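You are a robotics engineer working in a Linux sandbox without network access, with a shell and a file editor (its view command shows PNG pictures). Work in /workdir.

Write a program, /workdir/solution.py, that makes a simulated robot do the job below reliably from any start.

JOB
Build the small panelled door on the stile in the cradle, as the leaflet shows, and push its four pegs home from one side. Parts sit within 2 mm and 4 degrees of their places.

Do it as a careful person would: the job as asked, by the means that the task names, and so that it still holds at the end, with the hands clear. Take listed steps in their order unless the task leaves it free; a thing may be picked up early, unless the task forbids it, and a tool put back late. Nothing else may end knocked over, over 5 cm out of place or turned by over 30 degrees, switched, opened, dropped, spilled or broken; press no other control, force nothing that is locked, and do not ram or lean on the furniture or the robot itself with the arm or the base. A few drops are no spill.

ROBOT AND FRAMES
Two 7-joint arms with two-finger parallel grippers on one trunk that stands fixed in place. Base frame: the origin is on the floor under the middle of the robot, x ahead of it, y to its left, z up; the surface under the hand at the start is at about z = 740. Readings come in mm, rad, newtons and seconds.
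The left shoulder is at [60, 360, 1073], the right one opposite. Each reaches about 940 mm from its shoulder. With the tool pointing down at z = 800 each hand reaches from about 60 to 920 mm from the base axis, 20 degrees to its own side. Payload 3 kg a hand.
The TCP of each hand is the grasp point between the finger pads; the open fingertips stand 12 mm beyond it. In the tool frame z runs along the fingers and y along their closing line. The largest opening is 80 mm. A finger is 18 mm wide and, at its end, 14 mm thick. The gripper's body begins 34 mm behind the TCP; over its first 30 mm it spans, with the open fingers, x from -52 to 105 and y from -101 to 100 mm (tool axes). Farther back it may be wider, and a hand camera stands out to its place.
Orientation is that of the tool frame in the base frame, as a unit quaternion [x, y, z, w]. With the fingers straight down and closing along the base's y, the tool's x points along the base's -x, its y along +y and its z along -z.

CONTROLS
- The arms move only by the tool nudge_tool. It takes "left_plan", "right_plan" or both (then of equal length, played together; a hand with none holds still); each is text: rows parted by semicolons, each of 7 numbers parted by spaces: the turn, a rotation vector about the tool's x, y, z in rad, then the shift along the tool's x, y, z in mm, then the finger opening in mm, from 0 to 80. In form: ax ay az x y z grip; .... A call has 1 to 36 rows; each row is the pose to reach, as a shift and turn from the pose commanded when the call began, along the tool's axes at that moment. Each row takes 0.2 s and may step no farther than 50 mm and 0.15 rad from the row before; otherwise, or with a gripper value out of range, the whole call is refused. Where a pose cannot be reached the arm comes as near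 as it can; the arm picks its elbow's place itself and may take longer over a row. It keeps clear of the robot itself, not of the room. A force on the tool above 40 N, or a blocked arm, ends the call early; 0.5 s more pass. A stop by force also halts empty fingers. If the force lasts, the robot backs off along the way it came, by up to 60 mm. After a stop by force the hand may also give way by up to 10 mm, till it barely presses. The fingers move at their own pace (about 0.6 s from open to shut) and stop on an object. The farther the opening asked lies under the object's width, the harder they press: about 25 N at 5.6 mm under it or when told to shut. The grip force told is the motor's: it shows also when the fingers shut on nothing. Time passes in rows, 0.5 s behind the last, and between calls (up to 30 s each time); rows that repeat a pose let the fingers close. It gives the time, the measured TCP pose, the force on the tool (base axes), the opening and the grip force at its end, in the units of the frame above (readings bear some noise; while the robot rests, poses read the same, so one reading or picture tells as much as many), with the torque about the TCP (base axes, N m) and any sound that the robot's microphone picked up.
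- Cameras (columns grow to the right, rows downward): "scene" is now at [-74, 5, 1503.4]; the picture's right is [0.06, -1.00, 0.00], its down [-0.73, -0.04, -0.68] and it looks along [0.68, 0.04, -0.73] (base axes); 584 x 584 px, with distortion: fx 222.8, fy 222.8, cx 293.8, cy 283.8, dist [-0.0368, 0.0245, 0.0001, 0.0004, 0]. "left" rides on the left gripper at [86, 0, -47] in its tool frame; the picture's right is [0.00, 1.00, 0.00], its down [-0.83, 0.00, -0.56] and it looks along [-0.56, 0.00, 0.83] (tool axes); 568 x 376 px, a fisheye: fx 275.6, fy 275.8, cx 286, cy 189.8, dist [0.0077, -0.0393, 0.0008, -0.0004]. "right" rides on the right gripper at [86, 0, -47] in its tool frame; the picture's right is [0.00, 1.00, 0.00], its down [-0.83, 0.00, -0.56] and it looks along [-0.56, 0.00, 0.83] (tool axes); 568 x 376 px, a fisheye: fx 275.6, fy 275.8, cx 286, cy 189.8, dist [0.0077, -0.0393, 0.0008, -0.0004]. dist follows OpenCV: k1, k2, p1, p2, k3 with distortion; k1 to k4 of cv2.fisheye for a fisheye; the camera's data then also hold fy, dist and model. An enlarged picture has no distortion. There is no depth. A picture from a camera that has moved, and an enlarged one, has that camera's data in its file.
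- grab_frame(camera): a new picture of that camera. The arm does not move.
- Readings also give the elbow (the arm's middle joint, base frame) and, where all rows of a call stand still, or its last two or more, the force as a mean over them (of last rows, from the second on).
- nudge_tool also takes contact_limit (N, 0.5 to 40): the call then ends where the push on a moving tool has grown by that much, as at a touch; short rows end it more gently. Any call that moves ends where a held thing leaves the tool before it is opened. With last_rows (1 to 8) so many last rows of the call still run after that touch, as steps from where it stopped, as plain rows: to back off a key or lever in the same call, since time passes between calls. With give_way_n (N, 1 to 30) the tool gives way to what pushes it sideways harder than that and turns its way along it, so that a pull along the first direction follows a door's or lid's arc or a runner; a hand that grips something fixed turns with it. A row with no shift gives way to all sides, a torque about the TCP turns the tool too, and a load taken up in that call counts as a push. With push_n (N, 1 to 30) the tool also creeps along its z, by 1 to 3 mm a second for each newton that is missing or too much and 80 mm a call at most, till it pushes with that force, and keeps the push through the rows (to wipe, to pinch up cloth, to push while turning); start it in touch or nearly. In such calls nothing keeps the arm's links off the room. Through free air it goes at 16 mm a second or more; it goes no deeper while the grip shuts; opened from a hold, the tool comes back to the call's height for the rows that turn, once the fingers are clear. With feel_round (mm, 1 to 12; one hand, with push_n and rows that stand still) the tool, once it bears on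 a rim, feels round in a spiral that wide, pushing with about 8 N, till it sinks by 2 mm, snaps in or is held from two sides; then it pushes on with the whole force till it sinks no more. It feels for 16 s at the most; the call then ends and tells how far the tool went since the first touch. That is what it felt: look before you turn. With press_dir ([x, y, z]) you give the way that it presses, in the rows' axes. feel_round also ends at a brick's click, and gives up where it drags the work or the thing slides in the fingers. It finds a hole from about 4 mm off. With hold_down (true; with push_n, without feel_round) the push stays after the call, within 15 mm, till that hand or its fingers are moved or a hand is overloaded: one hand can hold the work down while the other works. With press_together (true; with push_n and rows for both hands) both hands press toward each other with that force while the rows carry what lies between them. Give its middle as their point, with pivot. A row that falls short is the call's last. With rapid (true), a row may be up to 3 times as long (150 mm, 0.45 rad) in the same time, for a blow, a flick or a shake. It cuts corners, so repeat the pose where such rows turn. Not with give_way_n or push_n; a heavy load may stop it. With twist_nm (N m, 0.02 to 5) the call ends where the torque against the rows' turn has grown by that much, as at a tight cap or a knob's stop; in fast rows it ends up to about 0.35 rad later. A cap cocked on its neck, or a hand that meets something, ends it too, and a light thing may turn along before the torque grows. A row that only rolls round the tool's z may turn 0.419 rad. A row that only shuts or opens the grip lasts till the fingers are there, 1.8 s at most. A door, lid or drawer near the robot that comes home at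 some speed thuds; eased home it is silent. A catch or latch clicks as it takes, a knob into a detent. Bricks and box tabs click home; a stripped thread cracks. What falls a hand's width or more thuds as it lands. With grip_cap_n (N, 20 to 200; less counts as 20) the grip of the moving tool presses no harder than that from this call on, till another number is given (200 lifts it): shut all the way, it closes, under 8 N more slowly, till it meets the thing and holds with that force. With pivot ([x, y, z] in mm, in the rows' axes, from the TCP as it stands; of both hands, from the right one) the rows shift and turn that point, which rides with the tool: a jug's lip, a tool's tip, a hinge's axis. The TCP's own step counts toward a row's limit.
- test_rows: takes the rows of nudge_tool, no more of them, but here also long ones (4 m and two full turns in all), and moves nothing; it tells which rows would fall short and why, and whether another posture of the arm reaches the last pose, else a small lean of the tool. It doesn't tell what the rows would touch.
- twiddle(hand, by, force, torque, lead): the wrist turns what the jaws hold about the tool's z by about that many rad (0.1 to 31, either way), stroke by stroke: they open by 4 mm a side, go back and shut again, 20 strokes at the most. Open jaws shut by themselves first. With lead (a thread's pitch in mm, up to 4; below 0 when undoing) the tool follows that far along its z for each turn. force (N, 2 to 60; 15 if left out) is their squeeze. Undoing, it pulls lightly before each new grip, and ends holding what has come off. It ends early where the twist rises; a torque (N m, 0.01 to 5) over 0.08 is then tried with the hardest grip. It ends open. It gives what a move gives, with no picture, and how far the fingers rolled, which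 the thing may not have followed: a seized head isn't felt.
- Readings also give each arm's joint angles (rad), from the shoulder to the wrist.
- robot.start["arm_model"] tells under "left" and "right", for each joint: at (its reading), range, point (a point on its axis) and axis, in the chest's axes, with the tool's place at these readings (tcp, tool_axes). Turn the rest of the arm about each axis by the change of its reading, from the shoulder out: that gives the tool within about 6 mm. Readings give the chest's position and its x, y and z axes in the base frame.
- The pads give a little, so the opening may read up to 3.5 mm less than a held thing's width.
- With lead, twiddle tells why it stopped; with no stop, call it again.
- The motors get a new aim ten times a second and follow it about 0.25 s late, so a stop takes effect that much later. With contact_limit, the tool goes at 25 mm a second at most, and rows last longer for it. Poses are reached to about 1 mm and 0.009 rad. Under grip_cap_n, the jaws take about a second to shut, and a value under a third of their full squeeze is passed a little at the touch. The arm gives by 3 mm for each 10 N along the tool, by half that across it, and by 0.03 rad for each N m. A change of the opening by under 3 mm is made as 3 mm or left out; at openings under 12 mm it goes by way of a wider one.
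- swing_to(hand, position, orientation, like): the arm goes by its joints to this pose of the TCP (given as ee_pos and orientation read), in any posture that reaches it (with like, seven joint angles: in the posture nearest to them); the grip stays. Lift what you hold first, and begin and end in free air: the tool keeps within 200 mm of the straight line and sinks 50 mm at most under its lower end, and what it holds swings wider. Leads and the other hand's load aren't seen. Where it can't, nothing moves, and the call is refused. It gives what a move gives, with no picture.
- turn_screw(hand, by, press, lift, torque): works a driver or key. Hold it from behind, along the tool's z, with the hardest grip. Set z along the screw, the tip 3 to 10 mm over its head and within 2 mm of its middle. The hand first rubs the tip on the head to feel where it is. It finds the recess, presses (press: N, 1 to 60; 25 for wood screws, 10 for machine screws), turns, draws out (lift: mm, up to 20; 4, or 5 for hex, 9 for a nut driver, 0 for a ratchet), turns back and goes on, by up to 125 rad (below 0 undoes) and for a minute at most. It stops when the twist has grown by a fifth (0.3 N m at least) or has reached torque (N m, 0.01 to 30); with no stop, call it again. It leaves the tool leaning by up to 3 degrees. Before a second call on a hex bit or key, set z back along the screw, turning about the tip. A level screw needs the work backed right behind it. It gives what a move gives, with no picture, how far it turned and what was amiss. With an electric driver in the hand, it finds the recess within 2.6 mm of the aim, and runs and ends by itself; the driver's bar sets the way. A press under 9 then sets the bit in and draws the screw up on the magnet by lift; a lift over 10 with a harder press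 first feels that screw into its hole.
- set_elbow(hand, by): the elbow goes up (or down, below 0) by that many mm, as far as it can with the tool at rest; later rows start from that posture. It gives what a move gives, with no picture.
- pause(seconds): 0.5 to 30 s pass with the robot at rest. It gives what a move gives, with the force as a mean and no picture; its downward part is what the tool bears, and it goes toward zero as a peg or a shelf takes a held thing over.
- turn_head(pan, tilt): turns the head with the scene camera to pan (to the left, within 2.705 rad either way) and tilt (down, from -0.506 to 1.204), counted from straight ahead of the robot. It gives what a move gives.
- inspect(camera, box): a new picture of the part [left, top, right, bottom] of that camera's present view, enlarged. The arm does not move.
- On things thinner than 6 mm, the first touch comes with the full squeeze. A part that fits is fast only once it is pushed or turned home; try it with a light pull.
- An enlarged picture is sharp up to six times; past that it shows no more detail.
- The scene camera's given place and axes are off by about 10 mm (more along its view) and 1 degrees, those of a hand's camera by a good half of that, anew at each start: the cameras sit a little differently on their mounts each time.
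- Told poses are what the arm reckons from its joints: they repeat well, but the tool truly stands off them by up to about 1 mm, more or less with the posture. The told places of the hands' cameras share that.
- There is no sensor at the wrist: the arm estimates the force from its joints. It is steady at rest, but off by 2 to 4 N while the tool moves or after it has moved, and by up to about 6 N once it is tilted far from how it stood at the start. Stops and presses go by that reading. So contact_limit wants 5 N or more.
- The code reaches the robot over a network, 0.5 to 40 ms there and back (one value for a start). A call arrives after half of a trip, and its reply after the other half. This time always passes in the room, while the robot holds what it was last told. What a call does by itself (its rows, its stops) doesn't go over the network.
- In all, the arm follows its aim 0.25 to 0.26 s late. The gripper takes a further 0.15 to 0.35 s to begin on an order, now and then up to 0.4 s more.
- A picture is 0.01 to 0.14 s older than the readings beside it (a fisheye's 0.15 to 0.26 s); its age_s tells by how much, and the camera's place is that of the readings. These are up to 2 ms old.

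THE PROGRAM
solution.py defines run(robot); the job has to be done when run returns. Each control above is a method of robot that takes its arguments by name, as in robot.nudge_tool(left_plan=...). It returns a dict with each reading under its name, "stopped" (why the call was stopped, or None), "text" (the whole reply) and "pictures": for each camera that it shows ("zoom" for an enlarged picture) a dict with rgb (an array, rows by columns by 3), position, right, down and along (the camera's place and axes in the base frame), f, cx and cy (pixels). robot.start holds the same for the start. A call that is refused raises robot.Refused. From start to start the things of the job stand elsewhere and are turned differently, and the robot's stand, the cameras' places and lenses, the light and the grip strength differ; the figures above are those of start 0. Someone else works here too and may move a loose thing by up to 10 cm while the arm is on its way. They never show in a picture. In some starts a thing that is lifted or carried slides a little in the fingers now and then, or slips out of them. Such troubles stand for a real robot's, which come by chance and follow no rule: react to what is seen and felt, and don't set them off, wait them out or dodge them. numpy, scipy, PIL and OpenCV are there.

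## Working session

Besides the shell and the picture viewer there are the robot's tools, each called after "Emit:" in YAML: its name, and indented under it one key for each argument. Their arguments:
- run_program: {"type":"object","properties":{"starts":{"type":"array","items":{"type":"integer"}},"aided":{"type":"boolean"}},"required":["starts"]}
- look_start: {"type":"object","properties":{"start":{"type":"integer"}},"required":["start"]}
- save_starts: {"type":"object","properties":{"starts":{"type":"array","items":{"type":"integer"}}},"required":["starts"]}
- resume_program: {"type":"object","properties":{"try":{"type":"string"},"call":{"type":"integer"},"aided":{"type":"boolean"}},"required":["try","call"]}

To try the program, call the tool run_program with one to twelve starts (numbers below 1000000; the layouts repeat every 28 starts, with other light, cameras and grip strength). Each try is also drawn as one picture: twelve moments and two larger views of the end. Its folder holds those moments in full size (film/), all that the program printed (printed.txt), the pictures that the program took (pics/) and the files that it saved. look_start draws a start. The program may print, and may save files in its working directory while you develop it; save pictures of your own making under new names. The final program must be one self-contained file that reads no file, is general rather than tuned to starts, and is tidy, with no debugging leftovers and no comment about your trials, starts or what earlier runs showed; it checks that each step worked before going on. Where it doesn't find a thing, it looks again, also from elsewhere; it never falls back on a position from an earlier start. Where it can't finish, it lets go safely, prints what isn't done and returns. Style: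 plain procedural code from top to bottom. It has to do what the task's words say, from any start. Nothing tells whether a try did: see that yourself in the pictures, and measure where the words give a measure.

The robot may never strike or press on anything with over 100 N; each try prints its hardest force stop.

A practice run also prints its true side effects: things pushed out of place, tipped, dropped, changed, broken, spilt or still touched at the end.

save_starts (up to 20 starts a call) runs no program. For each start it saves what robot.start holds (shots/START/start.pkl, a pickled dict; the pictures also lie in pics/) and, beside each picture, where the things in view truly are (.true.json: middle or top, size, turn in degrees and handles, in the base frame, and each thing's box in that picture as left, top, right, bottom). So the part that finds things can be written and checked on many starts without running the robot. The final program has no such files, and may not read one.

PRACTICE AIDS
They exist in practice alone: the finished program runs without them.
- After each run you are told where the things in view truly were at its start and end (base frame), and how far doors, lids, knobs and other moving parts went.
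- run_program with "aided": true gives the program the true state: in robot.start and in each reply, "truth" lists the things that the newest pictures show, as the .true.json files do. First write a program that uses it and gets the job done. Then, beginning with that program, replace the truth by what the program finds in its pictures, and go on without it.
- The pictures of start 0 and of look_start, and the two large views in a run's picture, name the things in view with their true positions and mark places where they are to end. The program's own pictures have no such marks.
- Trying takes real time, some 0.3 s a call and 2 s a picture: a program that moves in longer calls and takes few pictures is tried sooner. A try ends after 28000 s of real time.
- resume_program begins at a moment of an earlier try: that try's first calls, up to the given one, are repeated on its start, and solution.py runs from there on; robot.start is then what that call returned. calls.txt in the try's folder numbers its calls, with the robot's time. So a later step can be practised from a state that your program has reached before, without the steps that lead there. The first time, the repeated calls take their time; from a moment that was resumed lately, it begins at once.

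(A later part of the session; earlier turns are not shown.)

```bash
cd /workdir; cat src/40*.py src/50*.py
```

```text
# ---------------------------------------------------------------- moving

def glide(robot, hand, target, step=30, **limits):
    """Moves the tool in a straight line; tells whether it went all the way."""
    arm = arms[hand]
    way = untwist(inv(arm['aim']) @ target)
    count = int(min(36, max(1, np.ceil(norm(way[:3]) / step), np.ceil(norm(way[3:]) / .1))))
    rows = ';'.join(' '.join('%.5f' % v for v in (*way[3:] * k, *way[:3] * k, arm['opening']))
                    for k in np.arange(1, count + 1) / count)
    stopped = note(robot.nudge_tool(**{hand + '_plan': rows}, **limits))['stopped']
    if stopped and "row's line" in stopped:
        gone = (inv(arm['aim']) @ arm['pose'])[:3, 3] @ unit(way[:3]) / max(norm(way[:3]), .1)
        arm['aim'] = arm['aim'] @ twist(way * gone)
    elif stopped or apart(arm['pose'], target)[0] > 4 + norm(arm['force']):
        arm['aim'] = arm['pose']
    else:
        arm['aim'] = target
    return arm['aim'] is target


def push(robot, hand, way, distance, force):
    """Moves slowly along the way until the force is met; tells whether it went the whole distance."""
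    legs = int(np.ceil(distance / 50))
    return all(glide(robot, hand, frame(p=way * distance / legs) @ arms[hand]['aim'], 1.5, contact_limit=force)
               for _ in range(legs))


def set_jaws(robot, hand, opening):
    """Opens or shuts the jaws and waits till they stand still."""
    arm = arms[hand]
    arm['opening'] = min(opening, 80)
    for _ in range(4):
        before = arm['gap']
        note(robot.nudge_tool(**{hand + '_plan': ';'.join(['0 0 0 0 0 0 %.1f' % arm['opening']] * 3)}))
        if min(abs(arm['gap'] - before), abs(arm['gap'] - arm['opening'])) < 1:
            break


def route(hand, goal):
    """Postures through which the joints can go straight to the goal without touching anything."""
    start, limits = arms[hand]['joints'], arms[hand]['range']
    boxes = obstacles([held_by(hand), held_by(OTHER[hand])])
    other = arm_balls(OTHER[hand], load=True)

    def room(q):
        spheres = arm_balls(hand, q, load=True)
        return np.minimum(box_gap(spheres, boxes), ball_gap(spheres[:, ::2], other[::2]) - 10)

    ends = np.array([start, goal])
    at_ends = room(ends)

    def free(a, b):
        q = np.linspace(a, b, int(abs(b - a).max() / .05) + 3)
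        needed = np.minimum(30, at_ends - 2 + 60 * abs(q[:, None] - ends).max(2)).min(1)
        return all((room(q[k::4]) > needed[k::4]).all() for k in (2, 0, 1, 3) if len(q) > k)

    if free(start, goal):
        return [goal]
    rng = np.random.default_rng(0)
    vias = []
    for q in (start, goal):
        for back, up in ((60, 0), (0, 60), (0, 140), (120, 60), (180, 150)):
            options = postures(hand, shift(-back / 2, 0, up) @ forward(hand, q)[0] @ shift(z=-back / 2))
            vias += list(options[np.argsort(norm(options - q, axis=1))[:1]])
    mixed = start + (goal - start) * rng.uniform(0, 1, (240, 1)) + rng.normal(0, 1, (240, 7)) * rng.uniform(.1, .6, (240, 1))
    mixed = np.clip(mixed, limits[:, 0] + .25, limits[:, 1] - .25)
    mixed = mixed[(mixed[:, 3] > .9) & (mixed[:, 3] < 2.6) & (forward(hand, mixed)[0][:, 0, 3] > 330)]
    nodes = np.array([start, goal] + vias + list(mixed[room(mixed) > 40][:60]))
    length = norm(nodes[:, None] - nodes, axis=2) + .3
    length[0, 1], tested = np.inf, set()
    for _ in range(150):
        cost, before = length[0].copy(), np.zeros(len(nodes), int)
        for _ in range(4):
            through = cost[:, None] + length
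            before = np.where(through.min(0) < cost, through.argmin(0), before)
            cost = np.minimum(cost, through.min(0))
        if not np.isfinite(cost[1]):
            break
        path = [1]
        while path[0]:
            path.insert(0, before[path[0]])
        legs = [leg for leg in zip(path, path[1:]) if leg not in tested]
        for i, j in legs:
            if not free(nodes[i], nodes[j]):
                length[i, j] = length[j, i] = np.inf
                break
            tested.add((i, j))
        else:
            return list(nodes[path[1:]])
    raise Setback('no free way for the %s arm' % hand)


def travel(robot, hand, goal):
    """Takes the arm through free air to the given joint angles, in short swings."""
    arm, stride = arms[hand], .55 if held_by(hand) else .8
    arm['error'] = np.eye(4)
    for via in route(hand, goal):
        count = int(np.ceil(max(abs((via - arm['joints']) * [1, 1, 1, 1, 1, 1, .4]).max() / stride, .01)))
        for q in np.linspace(arm['joints'], via, count + 1)[1:]:
            T = forward(hand, q)[0]
            try:
                reply = note(robot.swing_to(hand=hand, position=T[:3, 3].tolist(), like=q.tolist(),
                                            orientation=Rotation.from_matrix(T[:3, :3]).as_quat().tolist()))
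            except robot.Refused as refusal:
                raise Setback('the %s arm would not swing: %s' % (hand, refusal))
            if reply['stopped'] or apart(arm['pose'], T)[0] > 5:
                arm['aim'] = arm['pose']
                raise Setback('the %s arm stopped on its way: %s' % (hand, reply['stopped']))
            arm['aim'] = T


def resting_posture(hand):
    """The arm on its own side, above and before the jig."""
    if 'rest' not in arms[hand]:
        options = postures(hand, shift(470, 380 * SIDE[hand], 1090) @ DOWN)
        arms[hand]['rest'] = options[strain(hand, options).argmin()]
    return arms[hand]['rest']


def rest(robot, hand):
    if abs(arms[hand]['joints'] - resting_posture(hand)).max() > .15:
        travel(robot, hand, resting_posture(hand))
# ---------------------------------------------------------------- fitting the shapes to pictures

def make_view(hand, shots):
    """What a hand camera saw from one place. slack takes up the error of the told pose."""
    axes = Rotation.from_matrix(np.array([shots[0][key] for key in ('right', 'down', 'along')]).T).as_matrix()
    pictures = [dict(tone=2 * np.sqrt(cv2.GaussianBlur(np.float32(shot['rgb']), (0, 0), .8) + 10), f=shot['f'],
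                     centre=np.array([shot['cx'], shot['cy']])) for shot in shots]
    for picture in pictures:
        picture['grain'] = max(.4, 2.5 * np.median(norm(picture['tone'][::4, 2::4] - picture['tone'][::4, :-2:4], axis=2)))
    return dict(hand=hand, pictures=pictures, told=frame(axes, shots[0]['position']), slack=np.zeros(6),
                robot=np.concatenate([arm_balls(h) for h in HANDS]))


def camera_of(view):
    return view['told'] @ arms[view['hand']]['lens'] @ twist(view['slack'])


def pixels(picture, Q):
    """Where points in the camera's frame fall in a picture, and whether they are on it."""
    uv = Q[..., :2] / np.maximum(Q[..., 2:], 1) * picture['f'] + picture['centre']
    return uv, (Q[..., 2] > 20) & (uv.min(-1) > 3) & (uv.max(-1) < len(picture['tone']) - 4)


def covered(shape, points, eye):
    """Which points the shape hides from the eye; all in the shape's frame."""
    planes = shape['planes']
    a = np.float32(points) @ planes[:, :3].T - planes[:, 3] + .08
    b = np.float32(eye) @ planes[:, :3].T - planes[:, 3] + .08
    t = a / (a - b + 1e-9)
    enter = np.where(a > 0, np.where(b > 0, 2, t), 0).reshape(len(a), len(b) // 6, 6).max(2)
    leave = np.where((a <= 0) & (b > 0), t, 1).reshape(len(a), len(b) // 6, 6).min(2)
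    return (enter < leave).any(1)


def facing(shape, eye):
    """The shape's edge points that show from the eye, if nothing else is in the way."""
    outline = abs((unit(shape['points'] - eye) * shape['normals']).sum(1)) < .105
    return outline & ~covered(shape, shape['points'], eye)


def in_sight(points, eye, spheres, poses):
    """Which points neither the balls nor the things at these poses hide from the eye."""
    rays, centres = unit(points - eye), spheres[:, :3] - eye
    along = rays @ centres.T
    behind = ((centres ** 2).sum(1) - along ** 2 < (spheres[:, 3] + .7) ** 2) & (along > spheres[:, 3] + 5)
    clear = ~(behind & (along < norm(points - eye, axis=1)[:, None] + 3)).any(1)
    for name, T in poses.items():
        way = T[:3, 3] - eye
        near = clear & (way @ way - (rays @ way) ** 2 < shape_of(name)['radius'] ** 2)
        clear[near] = ~covered(shape_of(name), carry(inv(T), points[near]), carry(inv(T), eye))
    return clear


def edges_across(picture, uv, normals, reach):
    """The four best edges within reach pixels of each point: their offsets and strengths from 0 to 1."""
    steps, along = np.arange(-reach - 2, reach + 3), normals[:, ::-1] * [-1, 1]
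    lines = uv[:, None] + normals[:, None] * steps[:, None]
    strip = sum(cv2.remap(picture['tone'], np.float32(lines + k * along[:, None]), None, cv2.INTER_LINEAR,
                          borderMode=cv2.BORDER_REPLICATE) for k in (-3, -1, 1, 3)) / 4
    slope = norm(strip[:, 2:] - strip[:, :-2], axis=2)
    a, b, c = slope[:, :-2], slope[:, 1:-1], slope[:, 2:]
    offsets = steps[2:-2] + .5 * (a - c) / np.minimum(a - 2 * b + c, -1e-6)
    strength = ((b >= a) & (b > c)) * b ** 2 / (b ** 2 + picture['grain'] ** 2)
    best = np.argsort(-strength * (1 - .3 * abs(steps[2:-2]) / reach), axis=1)[:, :4]
    return np.take_along_axis(offsets, best, 1), np.take_along_axis(strength, best, 1)


def edge_matches(view, name, reach):
    """For the visible edge points of a thing: the edges found near them, in mm, and how they would move."""
    C, T, shape = camera_of(view), pose_of(name), shape_of(name)
    M = inv(C) @ T
    Q = carry(M, shape['points'])
    shown = np.any([pixels(picture, Q)[1] for picture in view['pictures']], 0)
    if shown.any():
        shown &= facing(shape, inv(M)[:3, 3])
        others = {other: pose_of(other) for other in things if other != name}
        shown[shown] = in_sight(carry(T, shape['points'][shown]), C[:3, 3], view['robot'], others)
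    ways = shape['ways'] @ M[:3, :3].T
    across = np.cross(Q, ways)
    shown &= norm(across, axis=1) > .25 * norm(Q, axis=1)
    across /= norm(across[:, :2], axis=1, keepdims=True) + 1e-9
    matches = []
    for picture in sorted(view['pictures'], key=lambda p: -p['f']):
        uv, on = pixels(picture, Q)
        index = np.flatnonzero(shown & on)
        shown &= ~on
        if len(index):
            pixel = Q[index, 2] / picture['f']
            offsets, strength = edges_across(picture, uv[index], across[index, :2], int(np.clip(reach / np.median(pixel), 4, 60)))
            matches.append(dict(index=index, pixel=pixel, offsets=offsets * pixel[:, None], strength=strength,
                                motion=np.c_[across[index], np.cross(Q[index], across[index])]))
    return {key: np.concatenate([m[key] for m in matches]) for key in matches[0]} if matches else None


def adjoint(T):
    R = T[:3, :3]
    return np.block([[R, np.cross(np.eye(3), T[:3, 3]) @ R], [np.zeros((3, 3)), R]])


def agreement(match, moved, width):
    """How well each edge found suits its point once that has moved so far."""
    width = np.hypot(width, .7 * match['pixel'])[:, None]
    return match['strength'] * np.exp(-.5 * ((match['offsets'] - moved[..., None]) / width) ** 2)


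def climb(score, spread, rounds=9, count=240):
    """Random search that narrows in on the best scores."""
    rng = np.random.default_rng(0)
    middle, scatter = np.zeros(len(spread)), np.diag(np.square(spread))
    for k in range(rounds):
        tries = np.r_[[middle], rng.multivariate_normal(middle, scatter, count)]
        best = tries[np.argsort(-score(tries, .8 ** k))[:count // 12]]
        middle, scatter = best.mean(0), .35 * scatter + .65 * np.cov(best.T)
    return middle


def gather(views, names, reach, frames):
    """All matches of the named things as one table; motion is told for twists of frames[view]."""
    table = []
    for view, F in zip(views, frames):
        for name in names:
            match = edge_matches(view, name, reach)
            if match:
                table.append(dict(match, motion=match['motion'] @ adjoint(inv(camera_of(view)) @ F)))
    return {key: np.concatenate([m[key] for m in table]) for key in table[0]} if table else None


def best_twist(table, spread):
    """The twist, of about the given spread, that lays most points on edges."""
    if not table:
        return np.zeros(6)
    table = {key: np.float32(rows[::1 + len(rows) // 500]) for key, rows in table.items()}
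    width = np.median(norm(table['motion'] * spread, axis=1)) / 3

    def score(tries, narrowing):
        fit = agreement(table, np.float32(tries) @ table['motion'].T, np.float32(width * narrowing))
        return fit.max(2).mean(1) - .002 * ((tries / spread) ** 2).sum(1)
    return climb(score, spread)


def move(names, step):
    """Moves the things together by a twist in the frame of the first."""
    lead = pose_of(names[0])
    for name in names:
        set_pose(name, lead @ twist(step) @ inv(lead) @ pose_of(name))


def spread_of(mm, degrees):
    return np.r_[np.broadcast_to(mm, 3), np.broadcast_to(np.radians(degrees), 3)]


def search(views, names, mm, degrees):
    """Moves the things together to where they suit the pictures best, from up to a few times mm away."""
    table = gather(views, names, 2.5 * np.max(mm) + np.max(degrees), [pose_of(names[0])] * len(views))
    move(names, best_twist(table, spread_of(mm, degrees)))


def adjust(views, groups=(), fixed=None, width=1., spread=(3, 3), slack=(1.2, .22), lenses=None):
    """Least squares on the edges for each group of things and, unless left out, each view's slack and the cameras' mounts."""
    fixed = [name for name in standing() if name not in sum(groups, [])] if fixed is None else fixed
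    first_view, first_lens = len(groups), len(groups) + len(views)
    spreads = [spread] * len(groups) + [slack or (1e-3, 1e-4)] * len(views) + [lenses or (1e-3, 1e-4)] * 2
    stiffness = np.concatenate([spread_of(*s) for s in spreads]) ** -2.
    table = []
    for v, view in enumerate(views):
        for g, names in list(enumerate(groups)) + [(None, fixed)]:
            match = gather([view], names, 3 * width, [camera_of(view)])
            if match:
                motion = np.zeros((len(match['pixel']), len(spreads), 6))
                motion[:, first_view + v] = motion[:, first_lens + HANDS.index(view['hand'])] = -match['motion']
                if g is not None:
                    motion[:, g] = match['motion'] @ adjoint(inv(camera_of(view)) @ pose_of(names[0]))
                table.append(dict(match, motion=motion.reshape(len(motion), -1)))
    if not table:
        return
    table = {key: np.concatenate([m[key] for m in table]) for key in table[0]}
    drawn, step = np.zeros((len(spreads), 6)), np.zeros(len(stiffness))
    drawn[first_view:first_lens] = [view['slack'] * bool(slack) for view in views]
    drawn[first_lens:] = [untwist(arms[hand]['lens']) * bool(lenses) for hand in HANDS]
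    for narrowing in (1, 1, .7, .5, .35, .25, .25):
        fit = agreement(table, table['motion'] @ step, width * narrowing)
        offsets = np.take_along_axis(table['offsets'], fit.argmax(1)[:, None], 1)[:, 0]
        weighted = table['motion'].T * (.15 * fit.max(1) / ((width * narrowing) ** 2 + (.7 * table['pixel']) ** 2))
        step = np.linalg.solve(weighted @ table['motion'] + np.diag(stiffness), weighted @ offsets - stiffness * drawn.ravel())
    steps = step.reshape(-1, 6)
    for names, step in zip(groups, steps):
        move(names, step)
    for view, step in zip(views, steps[first_view:]):
        view['slack'] = view['slack'] + step
    for hand, step in zip(HANDS, steps[first_lens:]):
        arms[hand]['lens'] = arms[hand]['lens'] @ twist(step)


def support(views, name):
    """For each visible edge point of a thing, from 0 to 1: whether the pictures have an edge there."""
    table = gather(views, [name], 1, [np.eye(4)] * len(views))
    return agreement(table, np.zeros(len(table['pixel'])), .25).max(1) if table else np.zeros(0)


def suits(views, name):
    """From 0 to 1, how well the pictures bear out the pose of a thing."""
    votes = support(views, name)
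    return votes.sum() / (len(votes) + 10)
```

```bash
cd /workdir; cat src/55*.py src/60*.py
```

```text
# ---------------------------------------------------------------- finding the jig and loose parts

BENCH = 740
FOUND = .45         # how well a part must suit the pictures to count as found anywhere
SEEN = .38          # and to count as seen where it was expected
ON_THE_JIG = {'stile': ('stile', shift(z=56)), 'top stile': ('stile', shift(-118, 10, 32) @ UPSIDE_DOWN),
              'near panel': ('panel', shift(30, -290, 71.5)), 'far panel': ('panel', shift(105, -290, 71.5)),
              **{'peg %d' % (k + 1): ('peg', shift(-70.5, -235 - 40 * k, 52) @ spin(Y, -3)) for k in range(4)}}


def find_board(views):
    """The rough pose of the green board, or None."""
    xs, ys = np.arange(300, 1300, 4.), np.arange(-1000, 1000, 4.)
    points = grid(xs, ys, [BENCH + 12])
    green, count = np.zeros(len(points)), np.zeros(len(points))
    for view in views:
        C, picture = camera_of(view), view['pictures'][0]
        uv, on = pixels(picture, carry(inv(C), points))
        on[on] = in_sight(points[on], C[:3, 3], view['robot'], {})
        r, g, _ = picture['tone'][tuple(np.int32(uv[on] + .5).T[::-1])].T
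        green[on] += np.clip((g - r) / (g + r), -.04, .04)
        count += on
    green = np.float32(green / np.maximum(count, 1)).reshape(len(xs), len(ys))
    around = grid(np.arange(-320, 321, 4.), np.arange(-500, 501, 4.), [0])
    best, board = .015, None
    for R in turn(Z, np.radians(np.arange(-20, 21))):
        outside = (abs(around @ R)[:, :2] - (170, 430)).max(1).reshape(161, 251)
        rim = np.float32(-np.sign(outside) * (abs(outside) < 24))
        scores = cv2.matchTemplate(green, rim * 2 / abs(rim).sum(), cv2.TM_CCORR)
        if scores.max() > best:
            i, j = np.unravel_index(scores.argmax(), scores.shape)
            best, board = scores.max(), frame(R, (xs[i] + 320, ys[j] + 500, BENCH))
    return board


def place_view(view, mm, degrees):
    """Sets the view's slack so that it suits the things, from far off."""
    C = camera_of(view)
    about = C @ shift(z=min(500, (C[2, 3] - BENCH - 20) / max(-C[2, 2], .3)))
    step = best_twist(gather([view], standing(), 2.5 * mm, [about]), spread_of(mm, degrees))
    view['slack'] = untwist(twist(view['slack']) @ inv(C) @ about @ inv(twist(step)) @ inv(about) @ C)


def calibrate(views):
    """Finds how the cameras sit on their mounts and where the jig stands; tells whether all views agree."""
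    for mm in (14, 5, 9, 3):
        for view in views:
            view['slack'] = np.zeros(6)
            place_view(view, mm, 1)
            place_view(view, mm / 3, .7)
            adjust([view], width=1.5, slack=(30, 3))
        scores = np.array([support([view], 'jig').mean() for view in views])
        good = [view for view, score in zip(views, scores) if score > .72 * scores.max()]
        for width in (1.5, 1.5, 1):
            adjust(good, [list(things)], width=width, spread=((15, 15, .5), (.03, .03, 2)), slack=(.5, .13), lenses=(6, .6))
        if mm < 10 and min(support([view], 'jig').mean() for view in views) > .5:
            return True
    return False


def edge_map(picture):
    """Edge strength by direction, in 12 steps of the half circle, spread over a few pixels."""
    if 'edges' not in picture:
        gx, gy = (cv2.Sobel(picture['tone'], -1, *order) / 4 for order in ((1, 0), (0, 1)))
        a, b = (cv2.GaussianBlur(m.sum(2), (0, 0), .8) for m in (gx * gx - gy * gy, 2 * gx * gy))
        slope, angle = np.hypot(a, b) ** .5, np.arctan2(b, a) / 2
        rows, columns = np.float32(np.indices(slope.shape))
        beside = [cv2.remap(slope, columns + k * np.cos(angle), rows + k * np.sin(angle), cv2.INTER_LINEAR) for k in (-1, 1)]
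        ridge = (slope >= np.maximum(*beside)) * slope ** 2 / (slope ** 2 + (1.5 * picture['grain']) ** 2)
        layers = [ridge * np.clip(1.7 - 1.2 * abs((angle * 12 / np.pi - k + 6) % 12 - 6), 0, 1) for k in range(12)]
        picture['edges'] = np.uint8([np.minimum(255, 960 * cv2.GaussianBlur(np.float32(m), (0, 0), 1.5)) for m in layers])
    return picture['edges']


def edge_votes(view, points, ways):
    """How strong an edge the view's first picture has at each point along its way, and whether it shows the point."""
    picture, to_camera = view['pictures'][0], np.float32(inv(camera_of(view)))
    Q = np.float32(points) @ to_camera[:3, :3].T + to_camera[:3, 3]
    D = np.float32(ways) @ to_camera[:3, :3].T
    uv, on = pixels(picture, Q)
    uv = np.int32(uv + .5) * on[..., None]
    angle = np.arctan2(Q[..., 2] * D[..., 0] - Q[..., 0] * D[..., 2], Q[..., 1] * D[..., 2] - Q[..., 2] * D[..., 1])
    return edge_map(picture)[np.int32(np.rint(angle * 12 / np.pi)) % 12, uv[..., 1], uv[..., 0]] * on / np.float32(255), on


def straight_edges(views, centre, radius, shortest):
    """Pairs of points: straight edges above the bench that several views agree on, best first."""
    heights = BENCH + grid(*[np.arange(0, 100, 2.)] * 2)
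    found = []
    for view in views:
        C, picture = camera_of(view), view['pictures'][0]
        grey = np.uint8(cv2.normalize(picture['tone'][..., 0], None, 0, 255, cv2.NORM_MINMAX))
        lines = cv2.createLineSegmentDetector(cv2.LSD_REFINE_STD, .8, .6, 1.2).detect(grey)[0]
        for line in () if lines is None else lines.reshape(-1, 2, 2):
            rays = np.c_[(line - picture['centre']) / picture['f'], [1, 1]] @ C[:3, :3].T
            ends = C[:3, 3] + rays * ((heights - C[2, 3]) / np.minimum(rays[:, 2], -.01))[..., None]
            length = norm(ends[:, 1] - ends[:, 0], axis=1)
            ends = ends[(length > shortest) & (length > 1.6 * np.ptp(heights, axis=1))
                        & (norm(ends.mean(1)[:, :2] - centre[:2], axis=1) < radius)]
            if len(ends):
                ways = ends[:, 1:] - ends[:, :1]
                points = ends[:, :1] + ways * np.linspace(0, 1, 9)[:, None]
                votes = np.mean([edge_votes(other, points, ways)[0].mean(1) for other in views if other is not view], 0)
                a, b = ends[votes.argmax()]
                found.append((votes.max() * min(norm(b - a), 80) ** .5 * min(a[2] + b[2] - 2 * BENCH, 28), np.array([a, b])))
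    return [ends for _, ends in sorted(found, key=lambda f: -f[0])]


def likeness(views, shape, poses, count):
    """A quick measure of how well the shape at each pose suits the pictures."""
    some = np.random.default_rng(0).permutation(len(shape['points']))[:count]
    points, ways = carry(poses, shape['points'][some]), shape['ways'][some] @ flip(poses[:, :3, :3])
    total, number = 0, 0
    for view in views:
        eye = rotate(flip(poses[:, :3, :3]), camera_of(view)[:3, 3] - poses[:, :3, 3])
        shown = FACING[id(shape)][:, some][(eye @ AROUND.T).argmax(1)]
        total = total + (edge_votes(view, points, ways)[0] * shown).sum(1)
        number = number + shown.sum(1)
    return total / np.maximum(number, 1) - (carry(poses, shape['corners'])[..., 2].min(1) < BENCH - 4)


AROUND = unit(np.random.default_rng(0).normal(size=(160, 3)))
FACING = {id(shape): np.array([facing(shape, 400 * way) for way in AROUND]) for kind, shape in SHAPES.items() if kind != 'jig'}


def poses_along(ends, shape):
    """Poses of a shape that lay one of the long edges of its main block on the given edge."""
    half, way = shape['boxes'][0, 1], unit(ends[1] - ends[0])
    side = unit(np.cross(Z, way))
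    axes = np.roll(np.eye(3), half.argmax() + 1, axis=1)
    play = max(0, half.max() - norm(ends[1] - ends[0]) / 2) + 3
    rolls = frame(np.c_[side, np.cross(way, side), way], ends.mean(0)) @ spin(Z, np.arange(0, 360, 12))
    corners = frame(p=grid([(axes @ half)[0]], (axes @ half)[1] * np.array([-1, 1]), np.arange(-play, play + 1, 3.5)))
    return (rolls[:, None] @ corners @ frame(axes)).reshape(-1, 4, 4)


def depth_inside(points, boxes):
    return -box_gap(np.concatenate([points, 0 * points[..., :1]], -1), boxes)


def same_place(A, B, mm):
    return min(norm(carry(A @ S, 20 * np.eye(3)) - carry(B, 20 * np.eye(3)), axis=1).max() for S in HALF_TURNS) < mm


def guess_poses(views, shape, centre, radius):
    """Rough poses at which a part of this shape may lie, best first."""
    boxes, tried, found = obstacles(), [], []
    for ends in straight_edges(views, centre, radius, .4 * shape['boxes'][0, 1].max()):
        known = depth_inside(ends[:, None], boxes).min() > -2.5
        if known or len(tried) > 60 or any(norm(np.cross(ends - a, unit(b - a)), axis=1).max() < 1.5 for a, b in tried):
            continue
        tried.append(ends)
        poses = poses_along(ends, shape)
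        poses = poses[np.argsort(-likeness(views, shape, poses, 90))[:30]]
        scores = likeness(views, shape, poses, 500) - (depth_inside(carry(poses, shape['skin'][::3]), boxes) > 4)
        found.append((scores.max(), poses[scores.argmax()]))
    return [T for score, T in sorted(found, key=lambda f: -f[0]) if score > .15]


def pick_out(views, name, kind, guesses):
    """Fits a part from the first few guesses that are free of known things and keeps the best; tells how well it suits."""
    shape, boxes, tried, found = SHAPES[kind], obstacles(), [], [(0, None)]
    for T in guesses:
        if len(tried) > (5 if max(f[0] for f in found) > FOUND else 20):
            break
        if depth_inside(carry(T, shape['skin']), boxes) < 6 and not any(same_place(T, t, 5) for t in tried):
            tried.append(T)
            step = climb(lambda tries, _: likeness(views, shape, T @ twist(tries), 300), spread_of(2.5, 4), 6, 120)
            things[name] = dict(kind=kind, pose=T @ twist(step))
            adjust(views, [[name]], [], slack=None)
            votes = support(views, name)
            found.append((votes.sum() / (len(votes) + 100), things.pop(name)))
    score, thing = max(found, key=lambda f: f[0])
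    if score > FOUND:
        things[name] = thing
    return score


def rail_evidence(views, name):
    """Votes for a middle rail, for an end rail, and for an end rail with its groove the other way."""
    thing, votes = things[name], []
    for kind, S in (('middle rail', np.eye(4)), ('end rail', np.eye(4)), ('end rail', spin(Z, 180))):
        key = 'grip' if thing.get('hand') else 'pose'
        things[name] = {**thing, 'kind': kind, key: thing[key] @ S}
        votes.append((support(views, name) - .45).sum())
    things[name] = thing
    return np.array(votes)


# ---------------------------------------------------------------- choosing grips and postures

PLAY = 10           # the jaws open this much wider than the part
STAND_OFF = 70      # the hand looks at a part from this far before it takes it
HAND_OVER = 4       # what passing a part to the other hand costs against other choices


def face_grips(shape, axis, middle, half, spots, price=0, cover=.55):
    """Tool poses on a part, with widths and costs, that close along an axis on a block with the pads at the spots."""
    axes = np.roll(np.eye(3), 1 - axis, axis=1)
    turns = (frame(axes) @ spin(Y, np.arange(0, 360, 15))[:, None] @ np.array(HALF_TURNS[::2])).reshape(-1, 4, 4)
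    tools = (frame(p=spots)[:, None] @ turns @ shift(z=-3)).reshape(-1, 4, 4)
    pads = carry(tools, grid(np.linspace(-8, 8, 5), [0], np.linspace(-5, 11, 5)))
    on_face = (abs(pads - middle) <= half).all(2).mean(1)
    palm = box_gap(put_balls(tools, PALM), (frame(p=-shape['boxes'][:, 0]), shape['boxes'][:, 1]))
    cost = price + 1.5 * (1 - on_face) + (norm(tools[:, :3, 3], axis=1) / 70) ** 2 + np.maximum(0, 8 - palm) / 12
    good = (on_face >= cover) & (palm > 3)
    return dict(tool=tools[good], width=np.full(good.sum(), 2. * half[axis]), cost=cost[good])


def grips_of(kind):
    shape = SHAPES[kind]
    middle, half = shape['boxes'][0]
    if kind == 'peg':
        grips = face_grips(shape, 1, middle, (7, 6.5, 7), [(-14.5, 0, 0)], cover=0)
        slanted = (abs(grips['tool'][:, 0, 2] - .7) < .25) & (grips['tool'][:, 2, 2] < 0) & (grips['tool'][:, 2, 0] > 0)
        sets = [dict(tool=spin(X, roll) @ grips['tool'][slanted], width=grips['width'][slanted],
                     cost=grips['cost'][slanted] + abs(roll) / 60) for roll in (0, -15, 15)]
    elif kind == 'panel':
        sets = [face_grips(shape, 0, middle, (7, 28.5, 38), grid([0], (-22, -8, 0, 8, 22), (-34, -29, 29, 34)))]
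    elif kind == 'stile':
        along = (-70, -25, 0, 25, 70)
        sets = [face_grips(shape, 0, middle, half, grid([0], along, (-8, 8))),
                face_grips(shape, 2, middle, half, grid((-4, 4), along, [0]))]
    else:
        along = (-40, -20, 0, 20, 40)
        sets = [face_grips(shape, 1, middle, half, grid((-6, -2, 2, 6), [0], along)),
                face_grips(shape, 0, middle, half, grid([0], (-10, 0, 10), along))]
        sets += [face_grips(shape, 0, (0, 0, z), (3.9, 13, 14), [(0, 0, z)], 1) for z in (-68, 68)]
    return {key: np.concatenate([grips[key] for grips in sets]) for key in sets[0]}


GRIPS = {kind: grips_of(kind) for kind in SHAPES if kind != 'jig'}


def swept_hand(width):
    """Balls that cover a hand as it comes up to a part of this width, shuts, opens and leaves."""
    spheres = hand_balls(width + PLAY)
    fingers = spheres[len(PALM):]
    return np.r_[spheres, hand_balls(width)[len(PALM):], fingers - [0, 0, 15, 0], fingers - [0, 0, 30, 0], spheres - [0, 0, 45, 0]]


def crowding(hand, tools, widths, boxes, stroke, margin=2.2):
    """A cost for each tool pose and its straight stroke: infinite out of reach or where the hand would touch something."""
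    cost = np.zeros(len(tools))
    shifts = frame(p=np.linspace(0, 1, 2 + int(norm(stroke) / 45))[:, None] * stroke)
    for T in shifts[[0, -1]]:
        local = rotate(flip(tools[:, :3, :3]), arms[hand]['points'][0] - carry(T, tools[:, :3, 3])) + [0, 0, 207]
        cost[(np.hypot(norm(local[:, :2], axis=1) - 88, local[:, 2]) > 716) | (local[:, 2] > 520)] = np.inf
    for width in set(widths):
        for k, T in enumerate(shifts):
            live = np.flatnonzero(np.isfinite(cost) & (widths == width))
            if len(live):
                gap = box_gap(put_balls(T @ tools[live], hand_balls(width) if k else swept_hand(width)), boxes)
                cost[live] = np.maximum(cost[live], np.where(gap < margin, np.inf, np.maximum(0, 8 - gap) / 6))
    return cost


def boxes_near(point, skip):
    to_box, half = obstacles(skip)
    near = norm(np.maximum(abs(carry(to_box, [point])[:, 0]) - half, 0), axis=1) < 330
    return to_box[near], half[near]


def ways_in(name, goals):
    """The goals, each with every turn of the part that leaves it looking the same."""
    return [dict(goal, pose=goal['pose'] @ S, turn=S) for goal in goals for S in SYMMETRIES[things[name]['kind']]]


def placing_costs(name, hand, grips, goals, margin=2.2):
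    """For each goal and grip, how hard it is to put the part there, before the arm's posture is known."""
    return np.array([goal['cost'] + crowding(hand, goal['pose'] @ grips['tool'], grips['width'],
                                             boxes_near(goal['pose'][:3, 3], [name]), -goal['way'] * (goal['depth'] + 35), margin)
                     for goal in goals]).reshape(len(goals), len(grips['width']))


def plan_placing(name, hand, tool, goals, costs):
    """The cheapest goal for a part held at tool: cost, goal and the posture in which to arrive before it."""
    best, other = (np.inf, None, None), arm_balls(OTHER[hand], resting_posture(OTHER[hand]))
    for k in np.argsort(costs)[:12]:
        if costs[k] < best[0]:
            goal, T = goals[k], goals[k]['pose'] @ tool
            poses = [frame(p=-goal['way'] * back) @ T for back in np.linspace(goal['depth'] + 35, 0, 2 + goal['depth'] // 60)]
            cost, posture = best_posture(hand, poses + [T @ shift(z=-45)], obstacles([name]), other)
            best = min(best, (costs[k] + cost, goal, posture), key=lambda b: b[0])
    return best


def cheapest_grip(name, hand, costs, goals, plan_taking, ceiling=np.inf):
    """Weighs grips by what plan_taking(index) asks for them and by what is still to do with the part afterwards."""
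    grips = GRIPS[things[name]['kind']]
    for tool in things[name].get('failed', ()):
        costs = costs + 2 * (abs(grips['tool'] - tool) / [.4, .4, .4, 12] < 1).all((1, 2))
    live = np.flatnonzero(np.isfinite(costs))
    placing = placing_costs(name, hand, {key: rows[live] for key, rows in grips.items()}, goals)
    passing = HAND_OVER + np.maximum(0, 1 - norm(grips['tool'][live, :3, 3], axis=1) / 40)
    least = costs[live] + np.minimum(placing.min(0, initial=np.inf), passing)
    best, found = (ceiling, None), 0
    for k in np.argsort(least):
        if least[k] + .3 < best[0] and found < 25:
            onward = min(plan_placing(name, hand, grips['tool'][live[k]], goals, placing[:, k])[0], passing[k])
            if costs[live[k]] + onward < best[0]:
                cost, plan = plan_taking(live[k])
                found += np.isfinite(cost)
                if costs[live[k]] + onward + cost < best[0]:
                    best = costs[live[k]] + onward + cost, dict(plan, hand=hand, width=grips['width'][live[k]],
                                                                tool=grips['tool'][live[k]])
    return best


def way_out(name):
    """How a part leaves its place: pegs along their axis, all else upwards."""
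    T = pose_of(name)
    return -35 * T[:3, 0] if things[name]['kind'] == 'peg' and T[2, 3] > BENCH + 35 else 60 * Z


def plan_pick(name, goals):
    """The best way to pick a part up. At the edge of its reach the hand takes it askew, and it settles in the jaws."""
    grips, T, stroke = GRIPS[things[name]['kind']], pose_of(name), way_out(name)
    boxes, best = boxes_near(T[:3, 3], [name]), (np.inf, None)
    for size in (0, 6, 9, 12, 15, 18):
        for hand, skew in itertools.product(HANDS, {size, -size}):
            tools = T @ grips['tool'] @ shift(z=3) @ spin(X, skew) @ shift(z=-3)
            costs = grips['cost'] + size / 6 + crowding(hand, tools, grips['width'] + size / 3, boxes, stroke)
            other = arm_balls(OTHER[hand], resting_posture(OTHER[hand]))

            def plan_taking(k):
                poses = [tools[k] @ shift(z=-STAND_OFF), tools[k], frame(p=stroke) @ tools[k]]
                cost, posture = best_posture(hand, poses, obstacles(), other)
                return cost, dict(posture=posture, skew=skew)
            best = min(best, cheapest_grip(name, hand, costs, goals, plan_taking, best[0]), key=lambda b: b[0])
        if best[0] < size / 6 + 3 + HAND_OVER:
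            break
    return best[1]


def plan_hand_over(name, goals):
    """The best grip for the other hand, and postures in which the two hands meet over the bench."""
    thing, grips = things[name], GRIPS[things[name]['kind']]
    giver, taker, held = thing['hand'], OTHER[thing['hand']], inv(thing['grip'])
    rotations = Rotation.random(3000, random_state=0).as_matrix()
    boxes, giver_hand = obstacles([name]), put_balls(held, swept_hand(thing['width']))
    middle = carry(pose_of('jig'), (-190, 0, 190)) * [1, .3, 1]

    def plan_taking(k):
        tool, best = grips['tool'][k], (np.inf, None)
        gap = ball_gap(put_balls(tool, swept_hand(grips['width'][k])), giver_hand)
        if gap < 10:
            return best
        natural = sum(rotations @ T[:3, 2] @ (.5, -.7 * SIDE[hand], -.5) for hand, T in ((giver, held), (taker, tool)))
        for T in frame(rotations[np.argsort(-natural)[:12]], middle):
            if box_gap(put_balls(T, np.r_[giver_hand, put_balls(tool, swept_hand(40))]), boxes) > 30:
                cost, offer = best_posture(giver, [T @ held, T @ held @ shift(z=-STAND_OFF)], boxes)
                if cost < best[0]:
                    more, posture = best_posture(taker, [T @ tool @ shift(z=-STAND_OFF), T @ tool], boxes, arm_balls(giver, offer))
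                    best = min(best, (cost + more, dict(offer=offer, posture=posture, skew=0)), key=lambda b: b[0])
        return best[0] + max(0, 25 - gap) / 15, best[1]
    apart_enough = norm(grips['tool'][:, :3, 3] - held[:3, 3], axis=1) > 30
    return cheapest_grip(name, taker, np.where(apart_enough, grips['cost'], np.inf), goals, plan_taking)[1]


def plan_press(name, spot, way, stroke):
    """The hand, its posture on the way in and the tool pose in which the shut fingertips touch a spot on a part."""
    side = unit(np.cross(way, (.3, .9, .1)))
    base, best = frame(np.c_[np.cross(side, way), side, way], spot), (np.inf, None)
    changes = grid(np.arange(0, 360, 15), (0, 15, -15, 30, -30, 45, -45))
    tools = base @ spin(Z, changes[:, 0]) @ spin(Y, changes[:, 1]) @ frame(p=np.sign(changes[:, 1:]) * 8 * X - 12 * Z)
    for hand in HANDS:
        costs = abs(changes[:, 1]) / 20 + crowding(hand, frame(p=way * stroke) @ tools, np.full(len(tools), -PLAY / 2),
                                                   boxes_near(spot, [name]), -way * 40)
        for k in np.argsort(costs)[:40]:
            if costs[k] < best[0]:
                poses = [frame(p=way * ahead) @ tools[k] for ahead in (-45, stroke + 8)]
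                cost, posture = best_posture(hand, poses, obstacles(), arm_balls(OTHER[hand], resting_posture(OTHER[hand])))
                best = min(best, (costs[k] + cost, dict(hand=hand, posture=posture, tool=tools[k])), key=lambda b: b[0])
    return best[1]


def viewpoint(hand, points, azimuth, elevation, distance, keep_off=None):
    """A posture from which the hand's camera sees the points, as nearly as can be from the given side."""
    target, boxes, best = np.mean(points, 0), obstacles([held_by(hand)]), (np.inf, None)
    other = arm_balls(OTHER[hand], load=True)
    keep_off = other if keep_off is None else np.r_[other, keep_off]
    changes = grid(np.arange(-60, 61, 15), (0, -12, 12, 24), (0, -30, 30), (8, -6, 20))
    costs = abs(changes - [0, 0, 0, 8]) @ (1 / 40, 1 / 30, 1 / 100, 1 / 50)
    aiming = frame(np.array([[0, 0, 1], [1, 0, 0], [0, 1, 0.]]))
    for cost, (aside, up, roll, dip) in zip(np.sort(costs), changes[np.argsort(costs)]):
        C = frame(p=target) @ spin(Z, azimuth + aside) @ spin(Y, elevation + up) @ aiming @ shift(z=-distance)
        if cost + .1 < best[0]:
            T = C @ spin(X, -dip) @ spin(Z, roll) @ inv(CAMERA)
            spheres = put_balls(T, hand_balls(80))
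            if box_gap(spheres, boxes) > 25 and ball_gap(spheres, keep_off) > 25:
                cost += 4 * (1 - in_sight(points, C[:3, 3], arm_balls(OTHER[hand]), {}).mean())
                strained, posture = best_posture(hand, [T], boxes, keep_off)
                best = min(best, (cost + strained, posture), key=lambda b: b[0])
    return best[1]
```

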